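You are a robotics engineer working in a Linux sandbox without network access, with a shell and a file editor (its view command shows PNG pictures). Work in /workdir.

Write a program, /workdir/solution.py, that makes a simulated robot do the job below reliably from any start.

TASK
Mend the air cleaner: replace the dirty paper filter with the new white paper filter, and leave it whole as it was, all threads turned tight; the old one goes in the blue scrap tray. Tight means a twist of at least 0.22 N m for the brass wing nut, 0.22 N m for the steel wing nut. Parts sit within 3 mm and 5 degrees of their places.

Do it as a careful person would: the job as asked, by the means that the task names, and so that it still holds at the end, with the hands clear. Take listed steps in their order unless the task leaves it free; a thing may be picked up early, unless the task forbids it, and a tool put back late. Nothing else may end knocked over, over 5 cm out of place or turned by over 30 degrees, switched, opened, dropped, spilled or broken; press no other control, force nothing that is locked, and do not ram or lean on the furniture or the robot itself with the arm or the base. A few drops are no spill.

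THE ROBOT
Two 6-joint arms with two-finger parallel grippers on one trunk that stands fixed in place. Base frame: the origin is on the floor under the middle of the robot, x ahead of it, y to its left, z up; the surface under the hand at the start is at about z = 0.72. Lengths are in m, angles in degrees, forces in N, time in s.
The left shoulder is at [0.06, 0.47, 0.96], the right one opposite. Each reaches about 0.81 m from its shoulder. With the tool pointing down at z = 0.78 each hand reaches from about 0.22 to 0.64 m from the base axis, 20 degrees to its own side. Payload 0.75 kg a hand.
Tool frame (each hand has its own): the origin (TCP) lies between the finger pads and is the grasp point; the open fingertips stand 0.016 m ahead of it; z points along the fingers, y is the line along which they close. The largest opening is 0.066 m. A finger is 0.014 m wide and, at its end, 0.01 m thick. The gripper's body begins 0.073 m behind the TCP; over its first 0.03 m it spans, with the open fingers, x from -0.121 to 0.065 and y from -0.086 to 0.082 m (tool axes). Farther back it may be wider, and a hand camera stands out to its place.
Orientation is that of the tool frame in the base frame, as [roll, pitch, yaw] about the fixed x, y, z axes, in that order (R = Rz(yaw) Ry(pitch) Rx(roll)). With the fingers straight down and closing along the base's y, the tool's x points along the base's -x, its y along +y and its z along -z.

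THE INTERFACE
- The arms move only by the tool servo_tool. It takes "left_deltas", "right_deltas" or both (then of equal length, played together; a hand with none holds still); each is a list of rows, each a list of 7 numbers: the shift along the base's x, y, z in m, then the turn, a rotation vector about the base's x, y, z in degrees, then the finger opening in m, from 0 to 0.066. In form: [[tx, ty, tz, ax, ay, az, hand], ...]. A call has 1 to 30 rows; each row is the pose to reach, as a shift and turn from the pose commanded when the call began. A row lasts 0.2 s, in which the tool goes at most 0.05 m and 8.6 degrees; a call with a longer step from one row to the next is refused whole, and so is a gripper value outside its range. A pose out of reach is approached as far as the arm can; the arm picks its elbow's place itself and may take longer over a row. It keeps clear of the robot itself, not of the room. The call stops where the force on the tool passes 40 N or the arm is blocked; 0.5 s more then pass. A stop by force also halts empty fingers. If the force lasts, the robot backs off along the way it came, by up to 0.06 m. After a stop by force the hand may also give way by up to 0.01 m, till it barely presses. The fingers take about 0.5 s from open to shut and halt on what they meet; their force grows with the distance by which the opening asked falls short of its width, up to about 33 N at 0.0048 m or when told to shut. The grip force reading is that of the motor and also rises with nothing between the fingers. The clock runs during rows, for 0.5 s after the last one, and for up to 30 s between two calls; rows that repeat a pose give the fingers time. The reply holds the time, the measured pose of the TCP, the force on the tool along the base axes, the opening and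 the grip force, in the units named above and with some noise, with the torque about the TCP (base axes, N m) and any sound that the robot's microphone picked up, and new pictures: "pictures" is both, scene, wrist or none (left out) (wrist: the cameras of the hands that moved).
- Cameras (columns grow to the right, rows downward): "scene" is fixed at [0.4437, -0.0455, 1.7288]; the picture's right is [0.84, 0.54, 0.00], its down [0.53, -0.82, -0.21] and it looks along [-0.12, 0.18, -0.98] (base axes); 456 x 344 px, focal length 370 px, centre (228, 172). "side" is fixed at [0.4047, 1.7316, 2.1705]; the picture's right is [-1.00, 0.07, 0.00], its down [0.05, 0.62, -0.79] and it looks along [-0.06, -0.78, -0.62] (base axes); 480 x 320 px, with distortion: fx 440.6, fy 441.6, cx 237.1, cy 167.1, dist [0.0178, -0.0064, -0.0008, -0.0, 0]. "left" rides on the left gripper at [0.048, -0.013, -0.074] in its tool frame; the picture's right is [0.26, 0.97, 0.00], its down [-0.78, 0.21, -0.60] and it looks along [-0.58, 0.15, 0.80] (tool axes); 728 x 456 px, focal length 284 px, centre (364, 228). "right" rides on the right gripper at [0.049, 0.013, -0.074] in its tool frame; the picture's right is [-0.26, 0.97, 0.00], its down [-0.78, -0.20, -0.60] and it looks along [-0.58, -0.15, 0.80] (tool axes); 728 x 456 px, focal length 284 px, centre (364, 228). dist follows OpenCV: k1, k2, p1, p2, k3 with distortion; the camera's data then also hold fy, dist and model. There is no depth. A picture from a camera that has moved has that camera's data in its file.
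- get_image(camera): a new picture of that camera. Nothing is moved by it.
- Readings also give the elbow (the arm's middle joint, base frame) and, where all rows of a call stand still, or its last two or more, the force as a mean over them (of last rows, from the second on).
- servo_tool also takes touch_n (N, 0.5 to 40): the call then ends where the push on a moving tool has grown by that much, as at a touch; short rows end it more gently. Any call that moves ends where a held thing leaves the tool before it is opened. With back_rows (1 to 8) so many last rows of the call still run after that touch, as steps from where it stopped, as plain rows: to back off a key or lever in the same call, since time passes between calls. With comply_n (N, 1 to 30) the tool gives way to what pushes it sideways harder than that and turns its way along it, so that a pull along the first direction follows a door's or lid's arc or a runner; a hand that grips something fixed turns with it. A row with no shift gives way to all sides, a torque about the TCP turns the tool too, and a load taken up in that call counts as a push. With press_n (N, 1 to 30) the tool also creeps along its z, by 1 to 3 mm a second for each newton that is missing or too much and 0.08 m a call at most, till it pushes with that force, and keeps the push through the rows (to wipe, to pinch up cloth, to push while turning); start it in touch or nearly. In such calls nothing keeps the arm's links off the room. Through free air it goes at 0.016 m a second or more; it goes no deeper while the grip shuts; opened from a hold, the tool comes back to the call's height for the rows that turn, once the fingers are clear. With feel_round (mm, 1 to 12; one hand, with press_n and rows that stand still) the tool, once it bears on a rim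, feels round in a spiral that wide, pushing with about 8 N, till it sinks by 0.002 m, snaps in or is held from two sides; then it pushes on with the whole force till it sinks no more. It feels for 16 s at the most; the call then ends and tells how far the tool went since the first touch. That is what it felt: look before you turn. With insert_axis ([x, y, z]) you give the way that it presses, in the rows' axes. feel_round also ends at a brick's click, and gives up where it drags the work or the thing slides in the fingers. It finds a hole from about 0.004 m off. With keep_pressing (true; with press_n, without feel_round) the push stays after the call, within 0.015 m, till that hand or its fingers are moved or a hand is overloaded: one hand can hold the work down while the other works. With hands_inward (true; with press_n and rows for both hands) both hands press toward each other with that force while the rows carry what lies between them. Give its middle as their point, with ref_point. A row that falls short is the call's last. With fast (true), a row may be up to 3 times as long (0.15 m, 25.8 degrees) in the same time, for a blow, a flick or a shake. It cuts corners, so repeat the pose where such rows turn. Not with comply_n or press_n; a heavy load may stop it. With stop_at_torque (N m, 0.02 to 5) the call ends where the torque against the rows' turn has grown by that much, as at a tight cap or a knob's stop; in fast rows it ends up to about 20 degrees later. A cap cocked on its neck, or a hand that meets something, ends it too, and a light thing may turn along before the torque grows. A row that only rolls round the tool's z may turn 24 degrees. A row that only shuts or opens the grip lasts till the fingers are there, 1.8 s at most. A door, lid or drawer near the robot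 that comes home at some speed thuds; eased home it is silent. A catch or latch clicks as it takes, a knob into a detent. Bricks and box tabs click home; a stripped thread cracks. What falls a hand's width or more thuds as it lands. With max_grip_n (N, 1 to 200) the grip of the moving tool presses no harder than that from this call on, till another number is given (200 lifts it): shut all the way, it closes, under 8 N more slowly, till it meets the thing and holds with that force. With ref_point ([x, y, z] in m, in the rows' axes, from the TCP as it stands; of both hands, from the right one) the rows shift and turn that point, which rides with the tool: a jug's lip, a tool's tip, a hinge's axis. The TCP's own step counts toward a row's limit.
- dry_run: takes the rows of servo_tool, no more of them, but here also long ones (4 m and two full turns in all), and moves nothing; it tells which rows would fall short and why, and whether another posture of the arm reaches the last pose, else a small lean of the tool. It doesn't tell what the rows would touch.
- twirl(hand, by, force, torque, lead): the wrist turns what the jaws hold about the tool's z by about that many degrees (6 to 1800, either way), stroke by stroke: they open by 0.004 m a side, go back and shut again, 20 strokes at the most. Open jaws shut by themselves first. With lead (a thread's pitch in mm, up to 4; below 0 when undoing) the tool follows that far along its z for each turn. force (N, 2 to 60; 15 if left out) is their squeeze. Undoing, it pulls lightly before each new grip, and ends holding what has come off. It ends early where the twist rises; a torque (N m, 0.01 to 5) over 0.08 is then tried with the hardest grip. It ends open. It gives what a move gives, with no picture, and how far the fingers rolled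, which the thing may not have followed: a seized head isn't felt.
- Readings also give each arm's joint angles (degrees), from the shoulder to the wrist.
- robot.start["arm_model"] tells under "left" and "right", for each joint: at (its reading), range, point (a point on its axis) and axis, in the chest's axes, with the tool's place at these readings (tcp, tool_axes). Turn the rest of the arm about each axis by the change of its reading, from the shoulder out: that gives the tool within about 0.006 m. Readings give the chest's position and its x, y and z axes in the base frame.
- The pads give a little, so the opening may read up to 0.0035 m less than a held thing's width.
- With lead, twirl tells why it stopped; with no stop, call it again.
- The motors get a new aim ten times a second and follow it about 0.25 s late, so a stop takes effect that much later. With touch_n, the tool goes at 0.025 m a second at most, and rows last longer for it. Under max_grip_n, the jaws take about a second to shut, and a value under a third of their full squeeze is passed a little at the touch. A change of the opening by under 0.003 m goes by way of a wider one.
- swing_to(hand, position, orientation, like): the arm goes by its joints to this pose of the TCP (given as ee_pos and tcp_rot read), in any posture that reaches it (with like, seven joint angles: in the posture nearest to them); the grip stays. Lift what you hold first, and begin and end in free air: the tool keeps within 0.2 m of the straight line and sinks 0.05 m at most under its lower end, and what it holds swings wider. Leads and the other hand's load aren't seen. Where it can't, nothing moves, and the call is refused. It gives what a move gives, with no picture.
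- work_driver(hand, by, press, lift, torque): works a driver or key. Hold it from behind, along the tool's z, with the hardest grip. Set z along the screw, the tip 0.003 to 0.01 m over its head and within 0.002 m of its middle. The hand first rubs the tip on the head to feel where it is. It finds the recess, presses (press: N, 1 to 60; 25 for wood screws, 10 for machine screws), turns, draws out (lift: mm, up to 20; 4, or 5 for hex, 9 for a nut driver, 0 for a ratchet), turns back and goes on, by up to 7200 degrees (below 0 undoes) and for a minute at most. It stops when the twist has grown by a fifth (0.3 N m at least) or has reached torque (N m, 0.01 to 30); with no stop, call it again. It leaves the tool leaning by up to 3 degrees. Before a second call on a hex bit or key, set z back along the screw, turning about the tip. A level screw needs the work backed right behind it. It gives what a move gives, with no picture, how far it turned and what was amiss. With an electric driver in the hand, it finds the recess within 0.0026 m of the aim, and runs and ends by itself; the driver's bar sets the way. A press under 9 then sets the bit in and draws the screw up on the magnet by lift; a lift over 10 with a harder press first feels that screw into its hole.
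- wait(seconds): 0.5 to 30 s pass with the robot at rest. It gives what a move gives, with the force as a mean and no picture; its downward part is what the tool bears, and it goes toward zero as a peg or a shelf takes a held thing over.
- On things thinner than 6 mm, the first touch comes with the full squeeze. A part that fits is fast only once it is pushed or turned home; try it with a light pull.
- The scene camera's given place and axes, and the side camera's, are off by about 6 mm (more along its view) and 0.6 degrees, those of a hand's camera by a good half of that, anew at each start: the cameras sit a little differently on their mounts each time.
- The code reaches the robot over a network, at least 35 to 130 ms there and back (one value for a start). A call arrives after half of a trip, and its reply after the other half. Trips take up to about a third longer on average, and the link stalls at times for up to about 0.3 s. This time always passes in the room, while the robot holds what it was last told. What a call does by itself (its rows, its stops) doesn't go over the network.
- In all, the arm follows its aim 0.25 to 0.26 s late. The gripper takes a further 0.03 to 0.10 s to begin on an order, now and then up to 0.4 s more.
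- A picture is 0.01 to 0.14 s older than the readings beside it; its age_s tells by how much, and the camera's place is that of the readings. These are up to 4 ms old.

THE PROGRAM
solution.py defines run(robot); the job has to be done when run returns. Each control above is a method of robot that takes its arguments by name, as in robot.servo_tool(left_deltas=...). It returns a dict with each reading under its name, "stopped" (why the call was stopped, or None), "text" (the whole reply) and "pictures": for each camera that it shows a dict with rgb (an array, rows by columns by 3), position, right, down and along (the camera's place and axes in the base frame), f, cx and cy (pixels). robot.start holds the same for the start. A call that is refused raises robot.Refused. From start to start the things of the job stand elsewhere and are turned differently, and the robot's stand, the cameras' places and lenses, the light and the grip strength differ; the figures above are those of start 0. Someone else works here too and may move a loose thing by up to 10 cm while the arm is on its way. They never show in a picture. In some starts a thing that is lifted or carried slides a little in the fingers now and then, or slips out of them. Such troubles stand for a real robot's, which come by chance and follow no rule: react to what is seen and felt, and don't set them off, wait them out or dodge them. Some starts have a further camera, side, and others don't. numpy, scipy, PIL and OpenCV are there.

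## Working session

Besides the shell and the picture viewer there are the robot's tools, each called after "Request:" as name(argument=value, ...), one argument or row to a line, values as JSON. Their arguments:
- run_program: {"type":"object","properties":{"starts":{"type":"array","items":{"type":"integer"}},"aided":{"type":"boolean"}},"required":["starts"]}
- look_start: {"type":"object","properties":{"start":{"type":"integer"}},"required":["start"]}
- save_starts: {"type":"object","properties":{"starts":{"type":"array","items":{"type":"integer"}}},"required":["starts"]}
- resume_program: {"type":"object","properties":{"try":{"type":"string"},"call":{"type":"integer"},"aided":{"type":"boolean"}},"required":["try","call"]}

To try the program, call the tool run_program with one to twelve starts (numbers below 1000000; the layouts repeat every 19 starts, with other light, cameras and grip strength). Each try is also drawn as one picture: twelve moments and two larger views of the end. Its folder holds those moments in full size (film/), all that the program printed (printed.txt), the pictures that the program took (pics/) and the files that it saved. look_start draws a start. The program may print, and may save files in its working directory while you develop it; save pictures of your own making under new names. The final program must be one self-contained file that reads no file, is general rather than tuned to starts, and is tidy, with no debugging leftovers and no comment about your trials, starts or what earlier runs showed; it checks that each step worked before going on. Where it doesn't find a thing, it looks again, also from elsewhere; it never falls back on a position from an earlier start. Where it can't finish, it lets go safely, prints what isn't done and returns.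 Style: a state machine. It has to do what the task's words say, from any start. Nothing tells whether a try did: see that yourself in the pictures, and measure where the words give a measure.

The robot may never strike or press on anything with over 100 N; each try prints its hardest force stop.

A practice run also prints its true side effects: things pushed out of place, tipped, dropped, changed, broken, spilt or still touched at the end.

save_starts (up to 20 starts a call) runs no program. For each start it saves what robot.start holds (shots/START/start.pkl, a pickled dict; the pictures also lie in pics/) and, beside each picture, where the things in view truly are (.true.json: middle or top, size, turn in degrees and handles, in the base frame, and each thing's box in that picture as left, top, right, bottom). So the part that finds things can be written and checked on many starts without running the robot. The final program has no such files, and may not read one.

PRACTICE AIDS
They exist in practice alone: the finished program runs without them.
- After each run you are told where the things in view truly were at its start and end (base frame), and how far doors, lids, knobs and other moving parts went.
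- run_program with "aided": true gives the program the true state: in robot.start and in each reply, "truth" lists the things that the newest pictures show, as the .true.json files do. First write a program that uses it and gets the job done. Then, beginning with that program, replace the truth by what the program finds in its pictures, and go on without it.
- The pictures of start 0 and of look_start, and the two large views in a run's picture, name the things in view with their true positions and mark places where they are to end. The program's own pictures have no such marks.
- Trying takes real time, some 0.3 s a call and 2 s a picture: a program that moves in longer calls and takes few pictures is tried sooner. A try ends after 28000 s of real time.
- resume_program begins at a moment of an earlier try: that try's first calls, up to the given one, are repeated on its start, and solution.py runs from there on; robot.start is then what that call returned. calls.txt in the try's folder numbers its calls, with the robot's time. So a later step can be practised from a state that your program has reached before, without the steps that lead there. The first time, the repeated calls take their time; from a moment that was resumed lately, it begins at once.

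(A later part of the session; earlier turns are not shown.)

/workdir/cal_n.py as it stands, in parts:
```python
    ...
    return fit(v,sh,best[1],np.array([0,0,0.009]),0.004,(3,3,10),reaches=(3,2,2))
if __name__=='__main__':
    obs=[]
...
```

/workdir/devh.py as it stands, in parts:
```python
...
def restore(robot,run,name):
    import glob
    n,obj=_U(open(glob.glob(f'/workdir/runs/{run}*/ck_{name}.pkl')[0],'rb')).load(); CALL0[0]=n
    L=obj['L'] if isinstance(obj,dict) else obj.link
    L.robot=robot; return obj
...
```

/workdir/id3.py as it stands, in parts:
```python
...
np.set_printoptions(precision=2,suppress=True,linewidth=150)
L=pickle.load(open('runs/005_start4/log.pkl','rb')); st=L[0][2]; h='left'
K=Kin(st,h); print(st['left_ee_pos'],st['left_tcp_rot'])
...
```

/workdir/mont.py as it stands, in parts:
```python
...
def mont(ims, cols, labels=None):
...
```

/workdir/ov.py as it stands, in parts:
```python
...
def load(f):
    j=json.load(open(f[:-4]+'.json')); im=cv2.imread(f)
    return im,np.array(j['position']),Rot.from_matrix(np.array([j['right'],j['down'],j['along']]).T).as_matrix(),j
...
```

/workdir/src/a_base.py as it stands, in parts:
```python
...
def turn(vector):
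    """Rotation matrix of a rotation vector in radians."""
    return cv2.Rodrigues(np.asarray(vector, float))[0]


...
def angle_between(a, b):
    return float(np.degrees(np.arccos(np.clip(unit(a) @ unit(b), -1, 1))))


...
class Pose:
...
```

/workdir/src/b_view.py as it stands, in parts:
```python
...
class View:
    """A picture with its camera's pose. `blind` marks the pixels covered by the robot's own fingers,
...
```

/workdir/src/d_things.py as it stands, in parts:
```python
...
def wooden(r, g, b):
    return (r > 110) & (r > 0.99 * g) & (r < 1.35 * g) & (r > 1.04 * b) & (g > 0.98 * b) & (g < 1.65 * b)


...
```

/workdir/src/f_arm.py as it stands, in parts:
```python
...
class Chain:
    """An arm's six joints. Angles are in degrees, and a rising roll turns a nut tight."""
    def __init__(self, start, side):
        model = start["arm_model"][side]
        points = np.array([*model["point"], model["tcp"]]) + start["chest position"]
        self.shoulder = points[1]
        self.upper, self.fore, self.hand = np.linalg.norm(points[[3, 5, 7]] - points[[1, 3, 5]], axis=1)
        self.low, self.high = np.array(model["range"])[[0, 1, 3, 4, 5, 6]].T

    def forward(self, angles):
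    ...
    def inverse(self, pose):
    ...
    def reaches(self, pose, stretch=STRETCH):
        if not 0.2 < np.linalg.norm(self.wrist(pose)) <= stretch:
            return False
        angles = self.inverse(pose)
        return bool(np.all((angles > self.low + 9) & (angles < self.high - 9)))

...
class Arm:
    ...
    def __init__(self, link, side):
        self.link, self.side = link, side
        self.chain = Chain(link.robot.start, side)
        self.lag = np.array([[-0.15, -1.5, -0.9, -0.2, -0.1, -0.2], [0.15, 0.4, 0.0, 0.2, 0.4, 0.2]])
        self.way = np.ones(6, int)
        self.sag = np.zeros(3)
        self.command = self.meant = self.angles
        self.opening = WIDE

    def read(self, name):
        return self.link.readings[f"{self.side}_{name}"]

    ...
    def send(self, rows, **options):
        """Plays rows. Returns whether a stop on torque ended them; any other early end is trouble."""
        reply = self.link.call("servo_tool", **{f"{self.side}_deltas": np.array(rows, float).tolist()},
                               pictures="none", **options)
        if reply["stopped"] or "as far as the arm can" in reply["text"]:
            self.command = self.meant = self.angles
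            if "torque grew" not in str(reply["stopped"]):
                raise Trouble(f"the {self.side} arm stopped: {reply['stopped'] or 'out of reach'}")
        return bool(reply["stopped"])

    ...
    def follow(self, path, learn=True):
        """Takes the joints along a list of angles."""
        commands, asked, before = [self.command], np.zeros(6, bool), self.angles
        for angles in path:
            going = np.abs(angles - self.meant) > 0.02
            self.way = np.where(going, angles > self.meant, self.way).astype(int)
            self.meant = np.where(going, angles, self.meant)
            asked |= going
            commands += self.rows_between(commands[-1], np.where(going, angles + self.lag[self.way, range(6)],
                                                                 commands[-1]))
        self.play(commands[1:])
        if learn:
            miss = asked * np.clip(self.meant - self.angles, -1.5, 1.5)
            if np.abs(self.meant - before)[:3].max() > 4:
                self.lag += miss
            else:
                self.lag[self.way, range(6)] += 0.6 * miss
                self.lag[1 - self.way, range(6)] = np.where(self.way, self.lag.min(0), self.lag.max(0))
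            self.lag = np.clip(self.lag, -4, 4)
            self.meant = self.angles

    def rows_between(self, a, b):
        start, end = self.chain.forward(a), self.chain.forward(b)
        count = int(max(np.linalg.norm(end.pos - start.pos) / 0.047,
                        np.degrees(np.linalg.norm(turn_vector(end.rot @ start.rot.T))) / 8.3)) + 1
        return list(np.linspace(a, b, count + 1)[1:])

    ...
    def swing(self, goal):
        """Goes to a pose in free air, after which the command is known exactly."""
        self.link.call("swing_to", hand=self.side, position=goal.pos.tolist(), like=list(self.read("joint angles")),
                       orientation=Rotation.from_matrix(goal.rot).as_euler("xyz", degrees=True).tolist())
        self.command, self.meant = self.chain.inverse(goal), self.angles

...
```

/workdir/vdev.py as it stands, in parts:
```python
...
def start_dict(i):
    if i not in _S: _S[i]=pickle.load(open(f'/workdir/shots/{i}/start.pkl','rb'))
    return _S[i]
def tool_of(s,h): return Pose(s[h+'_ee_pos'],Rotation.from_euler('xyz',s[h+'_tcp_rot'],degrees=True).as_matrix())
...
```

Request:
run_program(
  starts=[1],
)

```text
start 1: the program ran to its end; ended at 90 s after 183 calls; force stops 0; side effects: none; picture: runs/025_start1/film.png
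truly, at the start (base frame, m): white paper filter middle [0.279, 0.331, 0.75], turned -74.0 degrees; air cleaner cover middle [0.255, 0.15, 0.837], turned -90.0 degrees; steel wing nut middle [0.255, 0.15, 0.897], turned -90.0 degrees; scrap top [0.25, -0.05, 0.724], turned -90.0 degrees; nut driver middle [0.54, -0.4, 0.735], turned -92.0 degrees; microfibre cloth middle [0.291, -0.371, 0.723]; tape measure middle [0.56, -0.59, 0.753], turned -80.0 degrees; cross screwdriver middle [0.61, -0.41, 0.735], turned -87.0 degrees; torch middle [0.495, -0.18, 0.742], turned -90.0 degrees; air cleaner base middle [0.255, 0.15, 0.81], turned -90.0 degrees
truly, at the end (base frame, m): white paper filter middle [0.279, 0.331, 0.75], turned -74.0 degrees; air cleaner cover middle [0.255, 0.15, 0.837], turned -90.0 degrees; steel wing nut middle [0.255, 0.15, 0.897], turned -90.0 degrees; scrap top [0.25, -0.05, 0.724], turned -90.0 degrees; air cleaner base middle [0.255, 0.15, 0.81], turned -90.0 degrees; microfibre cloth middle [0.291, -0.371, 0.723]; tape measure middle [0.56, -0.59, 0.753], turned -80.0 degrees; nut driver middle [0.54, -0.4, 0.735], turned -92.0 degrees
1 every row is in reach
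90 0.92 0.19 every row is in reach
90 0.92 0.15 every row is in reach
0.59 every row is in reach
0.595 every row is in reach
0.598 every row is in reach
0.601 every row is in reach
0.603 every row is in reach
0.605 every row is in reach
(array([-0. ,  1.4, -1.6]), array([0.4, 0.3, 0.1])) [[-0.26, -1.73, -0.91, -0.28, -0.37, -0.19], [0.04, 0.17, -0.01, 0.12, 0.13, 0.21]] 8.9
  trim 6 (array([-0.4,  0.1,  0.6]), array([0.7, 0.2, 0.2]))
     step [ 1.  -1.2  1.8]
     step [ 0.3 -0.4 -2.2]
     step [ 1.  -1.  -0.5]
     step [ 0.6 -0.7 -0.8]
     step [ 1.1 -1.1 -1.2]
     step [ 1.1 -0.9 -0.4]
(array([-1. ,  0. , -1.8]), array([-0. ,  0.1, -0.2])) [[-0.22, -1.88, -1.36, -0.1, -0.26, -0.36], [0.08, 0.05, -0.46, 0.18, 0.39, 0.04]] 1.6
  trim 8 (array([-0.1, -0.2, -0.5]), array([ 0.7,  0.1, -0.2]))
     step [ 0.7 -2.6  4.1]
     step [ 1.4 -3.2  1.4]
     step [ 1.2 -2.6  2. ]
     step [ 0.8 -2.4  2.3]
     step [ 1.2 -2.5  3.6]
     step [ 0.7 -2.2  3.6]
(array([ 0.7, -2.1,  3.3]), array([-0.5, -0.3,  0.2])) [[-0.22, -2.81, -1.36, -0.19, -0.37, -0.36], [0.08, -0.3, -0.46, 0.15, 0.13, 0.04]] 0.9
  trim 10 (array([ 0. , -0.2, -0.6]), array([-0. ,  0.3,  0.1]))
(array([ 3. , -2.9,  2.5]), array([-0.7, -0.5,  0.1])) [[-0.29, -2.89, -0.41, -0.02, 0.02, -0.36], [0.01, -0.62, 0.49, 0.07, 0.1, 0.04]] 1.2
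  trim 2 (array([-0. ,  0.5,  0.7]), array([0.5, 0.5, 0.1]))
     step [-3.8  1.4  0.3]
     step [-3.3  0.9 -3. ]
     step [-3.1  0.6 -1. ]
     step [-3.5  0.7 -0.8]
     step [-3.3  0.6 -1.4]
     step [-3.5  0.7 -0.9]
(array([-2.3,  0.5,  3.7]), array([-0.4, -0.3, -0.2])) [[-0.4, -2.02, -0.9, -0.1, -0.02, -0.75], [-0.1, 0.36, 0.0, 0.07, 0.03, -0.35]] 2.6
  trim 7 (array([ 0.3,  0.2, -0.7]), array([-0.4, -0.9, -0.3]))
     step [-0.1 -0.6 -0.5]
     step [-1.2 -1.  -0.8]
     step [-1.7 -0.9 -0.9]
     step [-1.7 -1.1 -1.6]
     step [-1.3 -1.2 -1.1]
     step [-0.8 -1.4 -1.2]
(array([-2.1, -1.4, -0.6]), array([0.1, 0.3, 0.1])) [[-0.4, -2.13, -1.04, -0.17, -0.27, -0.75], [-0.1, 0.03, -0.14, 0.07, -0.02, -0.35]] 1.8
  trim 5 (array([ 0.4, -0.3,  0.5]), array([ 0.4, -0.6, -0.3]))
(array([-1.3, -0.8,  1.7]), array([ 0.1, -0.2,  0.3])) [[-0.17, -1.74, -1.22, -0.35, -0.28, -0.18], [0.13, 0.4, -0.32, -0.05, 0.26, 0.22]] 2.0
  trim 2 (array([ 0.3,  0. , -0.5]), array([0.6, 0. , 0.1]))
     step [ 0.9 -0.1 -0.5]
     step [ 0.9  0.  -0.7]
     step [ 1.1 -0.2 -0.3]
     step [ 1.4 -0.2 -0.5]
     step [ 1.6 -0.3 -0.7]
     step [ 1.7 -0.1  0.1]
```

```bash
cd /workdir && head -c 9000 runs/025_start1/printed.txt | cut -c1-330 | grep -v "every row is in reach$" | head -70; grep -c "every row" runs/025_start1/printed.txt
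```

```text
left [-25.7233  -3.2128  83.6156   0.1422  99.9976 -25.6983] [25.7, -14.4, 0.0, 94.8, -0.1, 100.1, 25.7] (array([-0.,  0.,  0.]), array([  -0. , -179.7,   -0.5]))
1  [0.2812, 0.549, 1.0457] [-179.5, -1.3, -180.0] F [7.9, 2.0, 4.9] M [-0.13, 0.25, 0.04] w 0.066 0.0 j7 -19.7 
[ 0.3014 -1.1229  0.0548  0.0327 -0.3243  0.3059]
right [ 0.0586  7.3175 87.8635  0.1026 85.3185  0.2502] [0.0, -3.9, 0.0, 99.1, 0.1, 85.4, 0.1] (array([ 0.,  0., -0.]), array([  -0.3, -179.5,   -0.2]))
2  [0.2844, -0.5495, 1.0456] [179.9, -0.8, -179.9] F [8.7, -2.1, 3.8] M [-0.02, -0.3, -0.03] w 0.066 0.0 j7 -19.6 
[-0.6185 -1.3307  0.2097  0.172   0.3334 -0.5267]
{'stopped': None, 'text': 'every row is in reach', 'every row is in reach': ''}
{'stopped': None, 'text': "left hand would fall short: row 2 (row 2: the arm would meet the robot's body; short by 0.053 m and 0.0 degrees; no clear posture reaches the last pose from here)", 'left hand would fall short': "row 2 (row 2: the arm would meet the robot's body; short by 0.053 m and 0.0 degrees; no clear posture reach
0 0.74 0.24 left hand would fall short: row 2 (row 2: the arm would meet the robot's body; short by 0.015 m and 0.0 degrees; no clear posture reaches the last pos
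0 0.74 0.225 left hand would fall short: row 2 (row 2: the arm would meet the robot's body; short by 0.026 m and 0.0 degrees; no clear posture reaches the last pos
0 0.74 0.21 left hand would fall short: row 2 (row 2: the arm would meet the robot's body; short by 0.026 m and 0.0 degrees; no clear posture reaches the last pos
0 0.74 0.19 left hand would fall short: row 2 (row 2: the arm would meet the robot's body; short by 0.075 m and 0.0 degrees; no clear posture reaches the last pos
0 0.74 0.15 left hand would fall short: row 2 (row 2: the arm would meet the robot's body; short by 0.113 m and 0.0 degrees; no clear posture reaches the last pos
0 0.78 0.19 left hand would fall short: row 2 (row 2: the arm would meet the robot's body; short by 0.035 m and 0.0 degrees; no clear posture reaches the last pos
0 0.78 0.15 left hand would fall short: row 2 (row 2: the arm would meet the robot's body; short by 0.072 m and 0.0 degrees; no clear posture reaches the last pos
0 0.82 0.15 left hand would fall short: row 2 (row 2: the arm would meet the robot's body; short by 0.033 m and 0.0 degrees; no clear posture reaches the last pos
0 0.85 0.15 left hand would fall short: row 2 (row 2: the arm would meet the robot's body; short by 0.003 m and 0.0 degrees; no clear posture reaches the last pos
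90 0.74 0.255 left hand would fall short: row 2 (row 2: the arm would meet the robot's body; short by 0.022 m and 0.0 degrees; no clear posture reaches the last pos
90 0.74 0.24 left hand would fall short: row 2 (row 2: the arm would meet the robot's body; short by 0.03 m and 0.0 degrees; no clear posture reaches the last pose
90 0.74 0.225 left hand would fall short: row 2 (row 2: the arm would meet the robot's body; short by 0.08 m and 0.0 degrees; no clear posture reaches the last pose
90 0.74 0.21 left hand would fall short: row 2 (row 2: the arm would meet the robot's body; short by 0.113 m and 0.0 degrees; no clear posture reaches the last pos
90 0.74 0.19 left hand would fall short: row 2 (row 2: the arm would meet the robot's body; short by 0.113 m and 0.0 degrees; no clear posture reaches the last pos
90 0.74 0.15 left hand would fall short: row 2 (row 2: the arm would meet the robot's body; short by 0.113 m and 0.0 degrees; no clear posture reaches the last pos
90 0.78 0.225 left hand would fall short: row 2 (row 2: the arm would meet the robot's body; short by 0.04 m and 0.0 degrees; no clear posture reaches the last pose
90 0.78 0.21 left hand would fall short: row 2 (row 2: the arm would meet the robot's body; short by 0.072 m and 0.0 degrees; no clear posture reaches the last pos
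90 0.78 0.19 left hand would fall short: row 2 (row 2: the arm would meet the robot's body; short by 0.072 m and 0.0 degrees; no clear posture reaches the last pos
90 0.78 0.15 left hand would fall short: row 2 (row 2: the arm would meet the robot's body; short by 0.072 m and 0.0 degrees; no clear posture reaches the last pos
90 0.82 0.21 left hand would fall short: row 2 (row 2: the arm would meet the robot's body; short by 0.033 m and 0.0 degrees; no clear posture reaches the last pos
90 0.82 0.19 left hand would fall short: row 2 (row 2: the arm would meet the robot's body; short by 0.033 m and 0.0 degrees; no clear posture reaches the last pos
90 0.82 0.15 left hand would fall short: row 2 (row 2: the arm would meet the robot's body; short by 0.033 m and 0.0 degrees; no clear posture reaches the last pos
(array([-0. ,  1.4, -1.6]), array([0.4, 0.3, 0.1])) [[-0.26, -1.73, -0.91, -0.28, -0.37, -0.19], [0.04, 0.17, -0.01, 0.12, 0.13, 0.21]] 8.9
  trim 6 (array([-0.4,  0.1,  0.6]), array([0.7, 0.2, 0.2]))
     step [ 1.  -1.2  1.8]
     step [ 0.3 -0.4 -2.2]
     step [ 1.  -1.  -0.5]
     step [ 0.6 -0.7 -0.8]
     step [ 1.1 -1.1 -1.2]
     step [ 1.1 -0.9 -0.4]
(array([-1. ,  0. , -1.8]), array([-0. ,  0.1, -0.2])) [[-0.22, -1.88, -1.36, -0.1, -0.26, -0.36], [0.08, 0.05, -0.46, 0.18, 0.39, 0.04]] 1.6
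  trim 8 (array([-0.1, -0.2, -0.5]), array([ 0.7,  0.1, -0.2]))
     step [ 0.7 -2.6  4.1]
     step [ 1.4 -3.2  1.4]
     step [ 1.2 -2.6  2. ]
     step [ 0.8 -2.4  2.3]
     step [ 1.2 -2.5  3.6]
     step [ 0.7 -2.2  3.6]
(array([ 0.7, -2.1,  3.3]), array([-0.5, -0.3,  0.2])) [[-0.22, -2.81, -1.36, -0.19, -0.37, -0.36], [0.08, -0.3, -0.46, 0.15, 0.13, 0.04]] 0.9
  trim 10 (array([ 0. , -0.2, -0.6]), array([-0. ,  0.3,  0.1]))
(array([ 3. , -2.9,  2.5]), array([-0.7, -0.5,  0.1])) [[-0.29, -2.89, -0.41, -0.02, 0.02, -0.36], [0.01, -0.62, 0.49, 0.07, 0.1, 0.04]] 1.2
  trim 2 (array([-0. ,  0.5,  0.7]), array([0.5, 0.5, 0.1]))
     step [-3.8  1.4  0.3]
     step [-3.3  0.9 -3. ]
     step [-3.1  0.6 -1. ]
     step [-3.5  0.7 -0.8]
     step [-3.3  0.6 -1.4]
     step [-3.5  0.7 -0.9]
(array([-2.3,  0.5,  3.7]), array([-0.4, -0.3, -0.2])) [[-0.4, -2.02, -0.9, -0.1, -0.02, -0.75], [-0.1, 0.36, 0.0, 0.07, 0.03, -0.35]] 2.6
  trim 7 (array([ 0.3,  0.2, -0.7]), array([-0.4, -0.9, -0.3]))
     step [-0.1 -0.6 -0.5]
     step [-1.2 -1.  -0.8]
     step [-1.7 -0.9 -0.9]
 
81
```

```bash
cd /workdir && cat > lagv.py <<'EOF'
from vdev import *
import sys
exec(open('src/f_arm.py').read())
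def replay(run,side='left'):
    d=glob.glob(f'runs/{run}*')[0]; log=pickle.load(open(d+'/log.pkl','rb')); ch=Chain(start_dict(0),side); aim=None; out=[]; q0=None
    for n,(name,k,o) in enumerate(log):
        if o is None or side+'_ee_pos' not in o: continue
        q=ch.inverse(tool_of(o,side))
        if name=='swing_to' and k['hand']==side: aim=Pose(k['position'],Rotation.from_euler('xyz',k['orientation'],degrees=True).as_matrix())
        elif name=='servo_tool' and side+'_deltas' in k and aim is not None:
            r=k[side+'_deltas'][-1]; aim=Pose(aim.pos+r[:3],turn(np.radians(r[3:6]))@aim.rot)
            if o['stopped']: aim=tool_of(o,side)
        else: continue
        c=ch.inverse(aim); out.append((n+1,c,q,o))
    return out
if __name__=='__main__':
    R=replay(sys.argv[1]); np.set_printoptions(formatter={'float':lambda x:f'{x:6.2f}'})
    for (n,c,q,o),(_,c0,q0,_) in zip(R[1:],R): print(n,'dc',c-c0,'dq',q-q0,'lag',c-q)
EOF
python3 lagv.py 025
```

```text
3 dc [-63.07  33.18 -20.52   0.20 -12.77 -23.13] dq [-62.51  31.88 -19.55   0.11 -13.22 -22.63] lag [ -0.26   0.18  -0.91   0.12   0.13  -0.19]
4 dc [ -0.00  -2.13   0.00  -0.70  -0.78  -0.00] dq [ -0.20   0.01  -0.35  -0.59  -0.19  -0.15] lag [ -0.06  -1.97  -0.56   0.01  -0.46  -0.04]
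5 dc [  0.00  -0.00   0.00   0.82   0.99   0.00] dq [  0.03  -0.18   0.06   0.61   0.25  -0.12] lag [ -0.09  -1.79  -0.62   0.22   0.28   0.08]
6 dc [  0.00   2.11  -0.00  -0.00   0.00   0.00] dq [ -0.08   0.05  -0.05   0.29   0.32  -0.15] lag [ -0.01   0.27  -0.57  -0.07  -0.03   0.23]
7 dc [  0.00   0.09  -0.00   0.00  -0.56  -0.00] dq [ -0.05   0.53  -0.18   0.08   0.05  -0.07] lag [  0.04  -0.18  -0.40  -0.15  -0.64   0.30]
8 dc [ -0.00  -1.97   0.00   0.00  -0.00  -0.00] dq [ -0.01  -0.13   0.06  -0.08  -0.33   0.01] lag [  0.04  -2.01  -0.46  -0.07  -0.31   0.29]
9 dc [ -0.00  -0.13   0.00  -0.00   0.81   0.00] dq [ -0.02  -0.21  -0.09  -0.01   0.50  -0.01] lag [  0.06  -1.93  -0.37  -0.06   0.00   0.30]
10 dc [  0.19  -0.06   1.54  -0.42  -2.31   0.41] dq [  0.28   0.01   0.74  -0.57  -1.58   0.92] lag [ -0.03  -2.00   0.43   0.10  -0.73  -0.21]
11 dc [  0.00   2.19   0.63  -0.00  -0.90   0.00] dq [  0.02   0.28   1.40  -0.00  -1.68   0.02] lag [ -0.04  -0.09  -0.34   0.10   0.06  -0.23]
12 dc [  0.00   0.28   0.62   0.00  -0.89  -0.00] dq [  0.01   0.41   0.09  -0.01  -0.40   0.01] lag [ -0.05  -0.23   0.19   0.10  -0.43  -0.25]
13 dc [  0.00   0.29   0.60   0.00  -0.89  -0.00] dq [ -0.06   0.29   0.67   0.10  -0.85  -0.08] lag [  0.00  -0.22   0.12   0.00  -0.47  -0.16]
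14 dc [  0.00   0.30   0.58   0.00  -0.89  -0.00] dq [  0.01   0.44   0.47  -0.00  -0.91   0.01] lag [ -0.00  -0.36   0.23   0.00  -0.45  -0.17]
15 dc [  0.00   0.32   0.57   0.00  -0.89  -0.00] dq [  0.02   0.24   0.51  -0.00  -0.75   0.02] lag [ -0.02  -0.29   0.29   0.00  -0.58  -0.19]
16 dc [ -4.76  19.56 -37.08   0.00  17.26  -4.86] dq [ -4.56  19.23 -35.43  -0.01  16.29  -4.69] lag [ -0.22   0.05  -1.36   0.01   0.39  -0.36]
17 dc [ -0.00  -2.13  -0.00   0.38  -0.85  -0.00] dq [  0.00   0.11  -0.56   0.26  -0.02  -0.01] lag [ -0.23  -2.19  -0.79   0.13  -0.44  -0.35]
18 dc [ -0.00  -0.00   0.00  -0.00   1.28   0.00] dq [ -0.04   0.02  -0.37   0.14   0.88  -0.04] lag [ -0.19  -2.21  -0.42  -0.00  -0.04  -0.30]
19 dc [  0.00   2.48  -0.00  -0.00   0.00   0.00] dq [ -0.07   0.80  -0.26   0.10   0.27  -0.07] lag [ -0.12  -0.53  -0.16  -0.10  -0.32  -0.23]
20 dc [ -0.00  -1.96   0.00   0.00  -0.00  -0.00] dq [  0.04  -0.07   0.13   0.01  -0.16   0.03] lag [ -0.15  -2.42  -0.29  -0.11  -0.15  -0.26]
21 dc [ -0.00  -0.29   0.00  -0.11  -0.00  -0.00] dq [ -0.07  -0.13   0.00   0.02  -0.07  -0.07] lag [ -0.09  -2.59  -0.30  -0.25  -0.08  -0.20]
22 dc [ -0.00  -0.18   0.00   0.00  -0.00  -0.00] dq [ -0.01  -0.06   0.02  -0.00   0.04  -0.01] lag [ -0.08  -2.71  -0.31  -0.25  -0.12  -0.19]
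23 dc [ -0.00  -0.16   0.00   0.00  -0.00  -0.00] dq [ -0.00  -0.06  -0.02   0.01  -0.02  -0.01] lag [ -0.08  -2.82  -0.30  -0.26  -0.09  -0.18]
24 dc [ -0.00  -0.11   0.00   0.00  -0.00  -0.00] dq [ -0.01  -0.07  -0.12  -0.00   0.18  -0.01] lag [ -0.07  -2.86  -0.18  -0.26  -0.28  -0.18]
25 dc [  0.34  -0.36   1.27  -0.36  -1.79  -0.00] dq [  0.14  -0.52   0.95  -0.64  -1.72  -0.03] lag [  0.14  -2.70   0.14   0.02  -0.34  -0.15]
26 dc [  0.00   2.61   0.79  -0.00  -0.89   0.00] dq [ -0.02   0.45   0.72   0.09  -1.06  -0.13] lag [  0.16  -0.53   0.21  -0.07  -0.17  -0.02]
27 dc [  0.00   0.12   0.76   0.00  -0.88  -0.00] dq [  0.03   0.04   0.77  -0.01  -0.71  -0.06] lag [  0.13  -0.46   0.20  -0.06  -0.34   0.04]
28 dc [  0.00   0.14   0.73   0.00  -0.87  -0.00] dq [ -0.02   0.02   0.86  -0.00  -0.89  -0.02] lag [  0.14  -0.35   0.07  -0.06  -0.32   0.06]
29 dc [  0.00   0.15   0.71   0.00  -0.86  -0.00] dq [  0.02   0.03   0.67   0.03  -0.89   0.01] lag [  0.13  -0.22   0.10  -0.09  -0.28   0.04]
30 dc [  0.00   0.17   0.68   0.00  -0.85  -0.00] dq [ -0.01   0.11   0.78  -0.01  -0.79  -0.01] lag [  0.14  -0.16   0.01  -0.07  -0.34   0.05]
31 dc [  0.00   0.00   0.00   0.00   0.00   0.00] dq [  0.01   0.07  -0.06  -0.01   0.09   0.01] lag [  0.13  -0.23   0.07  -0.06  -0.44   0.04]
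32 dc [  0.00   0.31   0.00   0.47   1.11   0.00] dq [  0.03   0.28   0.15   0.49   0.45   0.06] lag [  0.10  -0.20  -0.08  -0.08   0.23  -0.02]
33 dc [ -0.00   0.00   0.00  -0.41  -0.00  -0.00] dq [ -0.02   0.01   0.06  -0.53   0.06   0.16] lag [  0.12  -0.21  -0.14   0.03   0.17  -0.17]
34 dc [  0.00   0.00  -0.00   0.26  -0.74  -0.00] dq [  0.05   0.12  -0.09   0.33  -0.19   0.10] lag [  0.08  -0.33  -0.05  -0.04  -0.38  -0.27]
35 dc [ -0.00  -2.58   0.00  -0.18  -0.00  -0.00] dq [  0.03  -0.22   0.03  -0.06  -0.12  -0.26] lag [  0.04  -2.69  -0.09  -0.16  -0.27  -0.01]
36 dc [  0.00   2.55  -0.00  -0.15   0.62   0.00] dq [ -0.04   0.02   0.44  -0.21   0.31  -0.11] lag [  0.08  -0.16  -0.53  -0.11   0.04   0.09]
37 dc [ -0.00  -2.76  -0.00   0.00  -1.09  -0.00] dq [  0.06  -0.70   0.12  -0.17  -1.16   0.19] lag [  0.02  -2.23  -0.65   0.07   0.12  -0.10]
38 dc [  0.00   2.47  -0.00   0.04   0.34   0.00] dq [ -0.03   0.42  -0.14   0.13   0.24  -0.05] lag [  0.05  -0.18  -0.51  -0.03   0.22  -0.05]
39 dc [  0.00   0.09   0.00  -0.00   0.23   0.00] dq [  0.01   0.37  -0.12  -0.02   0.66   0.01] lag [  0.04  -0.45  -0.39  -0.01  -0.21  -0.05]
40 dc [ -0.00  -2.18   0.00   0.00  -0.11  -0.00] dq [  0.03  -0.02  -0.04  -0.07  -0.15   0.14] lag [  0.01  -2.61  -0.35   0.07  -0.17  -0.20]
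41 dc [ -0.00  -0.08   0.00   0.00  -0.00  -0.00] dq [  0.00  -0.02  -0.10   0.01   0.02   0.00] lag [  0.00  -2.66  -0.25   0.05  -0.19  -0.20]
42 dc [ -0.30  -0.89  -5.39   0.15   5.19   0.00] dq [ -0.01  -0.67  -5.23   0.13   4.90  -0.04] lag [ -0.29  -2.89  -0.41   0.07   0.10  -0.16]
43 dc [  0.00   2.54   0.00  -0.00   1.21   0.00] dq [ -0.01   0.17  -0.02   0.10   1.38  -0.02] lag [ -0.27  -0.52  -0.39  -0.03  -0.07  -0.14]
44 dc [ -0.00   0.08  -0.00  -0.12  -0.07   0.00] dq [ -0.02   0.04   0.01  -0.00  -0.05  -0.02] lag [ -0.26  -0.48  -0.40  -0.15  -0.09  -0.13]
45 dc [ -0.07  -2.82   2.66   0.00  -2.04   0.23] dq [ -0.19  -1.02   2.74  -0.15  -2.14   0.12] lag [ -0.13  -2.28  -0.48  -0.01   0.02  -0.01]
46 dc [  0.00   2.48   0.79  -0.00  -0.89   0.00] dq [ -0.03   0.44   0.86   0.09  -1.18   0.06] lag [ -0.10  -0.23  -0.56  -0.09   0.31  -0.08]
47 dc [  0.00   0.12   0.76  -0.00  -0.88  -0.00] dq [  0.00   0.32   0.05  -0.03  -0.16   0.01] lag [ -0.10  -0.43   0.16  -0.07  -0.40  -0.08]
48 dc [  0.00   0.13   0.73  -0.00  -0.87  -0.00] dq [ -0.03   0.06   0.83  -0.00  -0.89  -0.02] lag [ -0.08  -0.35   0.06  -0.07  -0.39  -0.06]
49 dc [  0.00   0.15   0.71  -0.00  -0.86  -0.00] dq [  0.01   0.22   0.71  -0.00  -0.93   0.01] lag [ -0.09  -0.42   0.07  -0.07  -0.32  -0.07]
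50 dc [  0.00   0.17   0.68  -0.00  -0.85  -0.00] dq [ -0.01   0.11   0.69  -0.00  -0.79  -0.01] lag [ -0.08  -0.36   0.06  -0.07  -0.37  -0.06]
51 dc [ 30.61 -22.25  25.06   0.00  -5.13  30.31] dq [ 30.64 -20.59  25.12  -0.22  -5.54  30.60] lag [ -0.10  -2.02   0.00   0.15   0.04  -0.35]
52 dc [  0.00   2.90  -0.00  -0.00  -0.69   0.00] dq [ -0.02   0.92   0.22   0.07  -0.73  -0.03] lag [ -0.08  -0.03  -0.22   0.09   0.07  -0.31]
53 dc [ -0.00  -2.54  -0.00   0.00  -0.25  -0.00] dq [ -0.00  -0.33   0.21  -0.03  -0.19   0.00] lag [ -0.08  -2.24  -0.43   0.11   0.01  -0.32]
54 dc [ -0.00  -0.28  -0.00   0.00  -0.31  -0.00] dq [  0.07  -0.42   0.07  -0.07  -0.06   0.09] lag [ -0.15  -2.10  -0.50   0.18  -0.24  -0.40]
55 dc [  0.00   0.00  -0.00   0.00  -0.26  -0.00] dq [  0.01  -0.03  -0.09  -0.01  -0.42   0.02] lag [ -0.16  -2.07  -0.41   0.20  -0.08  -0.42]
56 dc [ -0.00  -0.00   0.00  -0.00   0.29   0.00] dq [ -0.04  -0.22   0.05   0.15  -0.00   0.02] lag [ -0.12  -1.85  -0.46   0.05   0.22  -0.44]
57 dc [  0.00   2.25   0.00  -0.00  -0.00   0.00] dq [ -0.04   0.43  -0.11   0.11   0.18  -0.06] lag [ -0.08  -0.02  -0.35  -0.06   0.04  -0.38]
58 dc [ -0.00   0.00  -0.00  -0.16  -0.00   0.00] dq [ -0.02  -0.00   0.04   0.00  -0.04  -0.02] lag [ -0.07  -0.02  -0.40  -0.22   0.08  -0.36]
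59 dc [ -0.41   0.82  -0.73   0.37   0.48  -0.79] dq [ -0.14   0.75  -0.10   0.04   0.21  -0.65] lag [ -0.34   0.05  -1.02   0.11   0.34  -0.49]
60 dc [ -0.00   0.25   1.54  -0.00  -1.13   0.00] dq [ -0.17   0.33   0.58   0.16  -0.54  -0.22] lag [ -0.16  -0.03  -0.07  -0.05  -0.25  -0.27]
61 dc [ -0.00   0.26   0.62   0.00  -0.88  -0.00] dq [ -0.01   0.18   0.76   0.00  -0.94  -0.01] lag [ -0.15   0.06  -0.21  -0.05  -0.19  -0.26]
62 dc [ -0.00   0.28   0.60   0.00  -0.88  -0.00] dq [ -0.03   0.33   0.67   0.00  -1.00  -0.03] lag [ -0.13   0.00  -0.27  -0.05  -0.07  -0.23]
63 dc [ -0.00   0.29   0.59   0.00  -0.88  -0.00] dq [  0.05   0.36   0.38  -0.10  -0.71   0.08] lag [ -0.17  -0.07  -0.07   0.05  -0.24  -0.31]
64 dc [ -0.00   0.31   0.57   0.00  -0.88  -0.00] dq [ -0.05   0.39   0.47   0.10  -0.90  -0.08] lag [ -0.12  -0.15   0.02  -0.05  -0.22  -0.23]
65 dc [ -0.00  13.52   9.58   0.00 -23.10  -0.00] dq [ -0.01  13.34   9.75  -0.09 -23.05   0.11] lag [ -0.11   0.03  -0.14   0.04  -0.27  -0.34]
66 dc [  0.00   0.00  -0.00   0.79  -0.38  -0.00] dq [  0.00   0.05   0.04   1.01  -0.40  -0.18] lag [ -0.12  -0.02  -0.18  -0.17  -0.25  -0.16]
67 dc [ -0.00  -2.26  -0.00  -0.25   0.00  -0.00] dq [ -0.00  -0.19  -0.02  -0.21  -0.16   0.04] lag [ -0.12  -2.10  -0.16  -0.21  -0.09  -0.20]
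68 dc [  0.00  -0.00   0.00  -0.00   0.21   0.00] dq [ -0.01  -0.04   0.05  -0.18  -0.06   0.01] lag [ -0.10  -2.05  -0.22  -0.03   0.18  -0.21]
69 dc [  0.00  -0.00   0.00   0.13   0.04  -0.00] dq [ -0.03   0.01  -0.01  -0.00   0.01   0.07] lag [ -0.08  -2.06  -0.20   0.10   0.21  -0.28]
70 dc [  0.00  -0.00   0.00   0.18   0.09   0.00] dq [  0.02  -0.05   0.07   0.13  -0.06  -0.06] lag [ -0.10  -2.01  -0.27   0.16   0.36  -0.22]
71 dc [  0.30 -15.03 -14.29  -1.12  28.83   0.40] dq [  0.07 -15.30 -13.34  -0.62  28.93  -0.04] lag [  0.13  -1.74  -1.22  -0.35   0.26   0.22]
72 dc [  0.00   2.38  -0.00   0.64  -0.81   0.00] dq [ -0.06   0.59  -0.29   0.27  -0.19  -0.03] lag [  0.20   0.05  -0.93   0.02  -0.37   0.25]
73 dc [ -0.00  -1.93   0.00   0.17   0.95  -0.00] dq [  0.05  -0.01  -0.09   0.12   0.37   0.13] lag [  0.14  -1.87  -0.84   0.08   0.22   0.13]
74 dc [  0.23   2.08   1.37  -0.97  -1.64   0.57] dq [  0.35   0.12   0.82  -0.71  -1.30   0.63] lag [  0.03   0.09  -0.29  -0.17  -0.13   0.07]
75 dc [  0.00   0.25   0.64  -0.00  -0.89  -0.00] dq [  0.01   0.26   0.67  -0.00  -0.92   0.02] lag [  0.01   0.09  -0.32  -0.17  -0.09   0.05]
76 dc [  0.00   0.26   0.62  -0.00  -0.88  -0.00] dq [ -0.04   0.21   0.62   0.06  -0.96  -0.16] lag [  0.06   0.14  -0.32  -0.22  -0.01   0.21]
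77 dc [  0.00   0.28   0.60  -0.00  -0.88  -0.00] dq [  0.04   0.42   0.43  -0.06  -0.73   0.06] lag [  0.02  -0.00  -0.15  -0.17  -0.17   0.16]
78 dc [  0.00   0.29   0.59  -0.00  -0.88  -0.00] dq [ -0.01   0.34   0.55  -0.00  -0.90  -0.00] lag [  0.02  -0.05  -0.12  -0.17  -0.15   0.16]
79 dc [  0.00   0.31   0.57  -0.00  -0.88  -0.00] dq [  0.03   0.26   0.47  -0.00  -0.73   0.03] lag [ -0.01  -0.01  -0.02  -0.17  -0.29   0.12]
```

```bash
cd /workdir && python3 - <<'EOF'
s=open('src/f_arm.py').read()
s=s.replace('''        self.low, self.high = np.array(model["range"])[[0, 1, 3, 4, 5, 6]].T
''','''        crank = model["at"][3] - angle_between(points[3] - points[1], points[5] - points[3])
        self.low, self.high = np.array(model["range"])[[0, 1, 3, 4, 5, 6]].T + [0, crank, -crank, 0, 0, 0]
''')
s=s.replace('''        return bool(np.all((angles > self.low + 9) & (angles < self.high - 9)))''','''        return bool(np.all((angles > self.low + 4) & (angles < self.high - 4)))''')
s=s.replace("np.array([[-0.15, -1.5, -0.9, -0.2, -0.1, -0.2], [0.15, 0.4, 0.0, 0.2, 0.4, 0.2]])","np.array([[-0.17, -2.0, -1.0, -0.13, -0.33, -0.25], [0.14, -0.1, 0.0, 0.13, 0.22, 0.22]])")
old=s[s.index("        if learn:\n"):s.index("    def rows_between")]
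s=s.replace(old,'''        if learn:
            self.lag[self.way, range(6)] += 0.3 * asked * np.clip(self.meant - self.angles, -1, 1)
            self.lag = np.sort(np.clip(self.lag, -4, 4), axis=0)
            self.meant = self.angles

''')
s=s.replace("commands, asked, before = [self.command], np.zeros(6, bool), self.angles","commands, asked = [self.command], np.zeros(6, bool)")
open('src/f_arm.py','w').write(s)
EOF
cat > chk2.py <<'EOF'
from vdev import *
ims=[]
for i,c in ((0,'left'),(2,'right'),(6,'left'),(14,'right'),(100,'left'),(107,'right'),(110,'left'),(12,'left'),(14,'scene'),(1,'scene'),(6,'scene'),(109,'scene')):
    v=View(start_dict(i)['pictures'][c]); m=wooden(*np.moveaxis(v.soft,-1,0)); im=v.rgb[:,:,::-1].copy(); im[m]=im[m]*0.6+np.array([0,100,0])
    ims.append(cv2.resize(im,(455,300)))
cv2.imwrite('tmp/a.png',mont(ims,3))
EOF
python3 chk2.py
```

```text
(no output)
```

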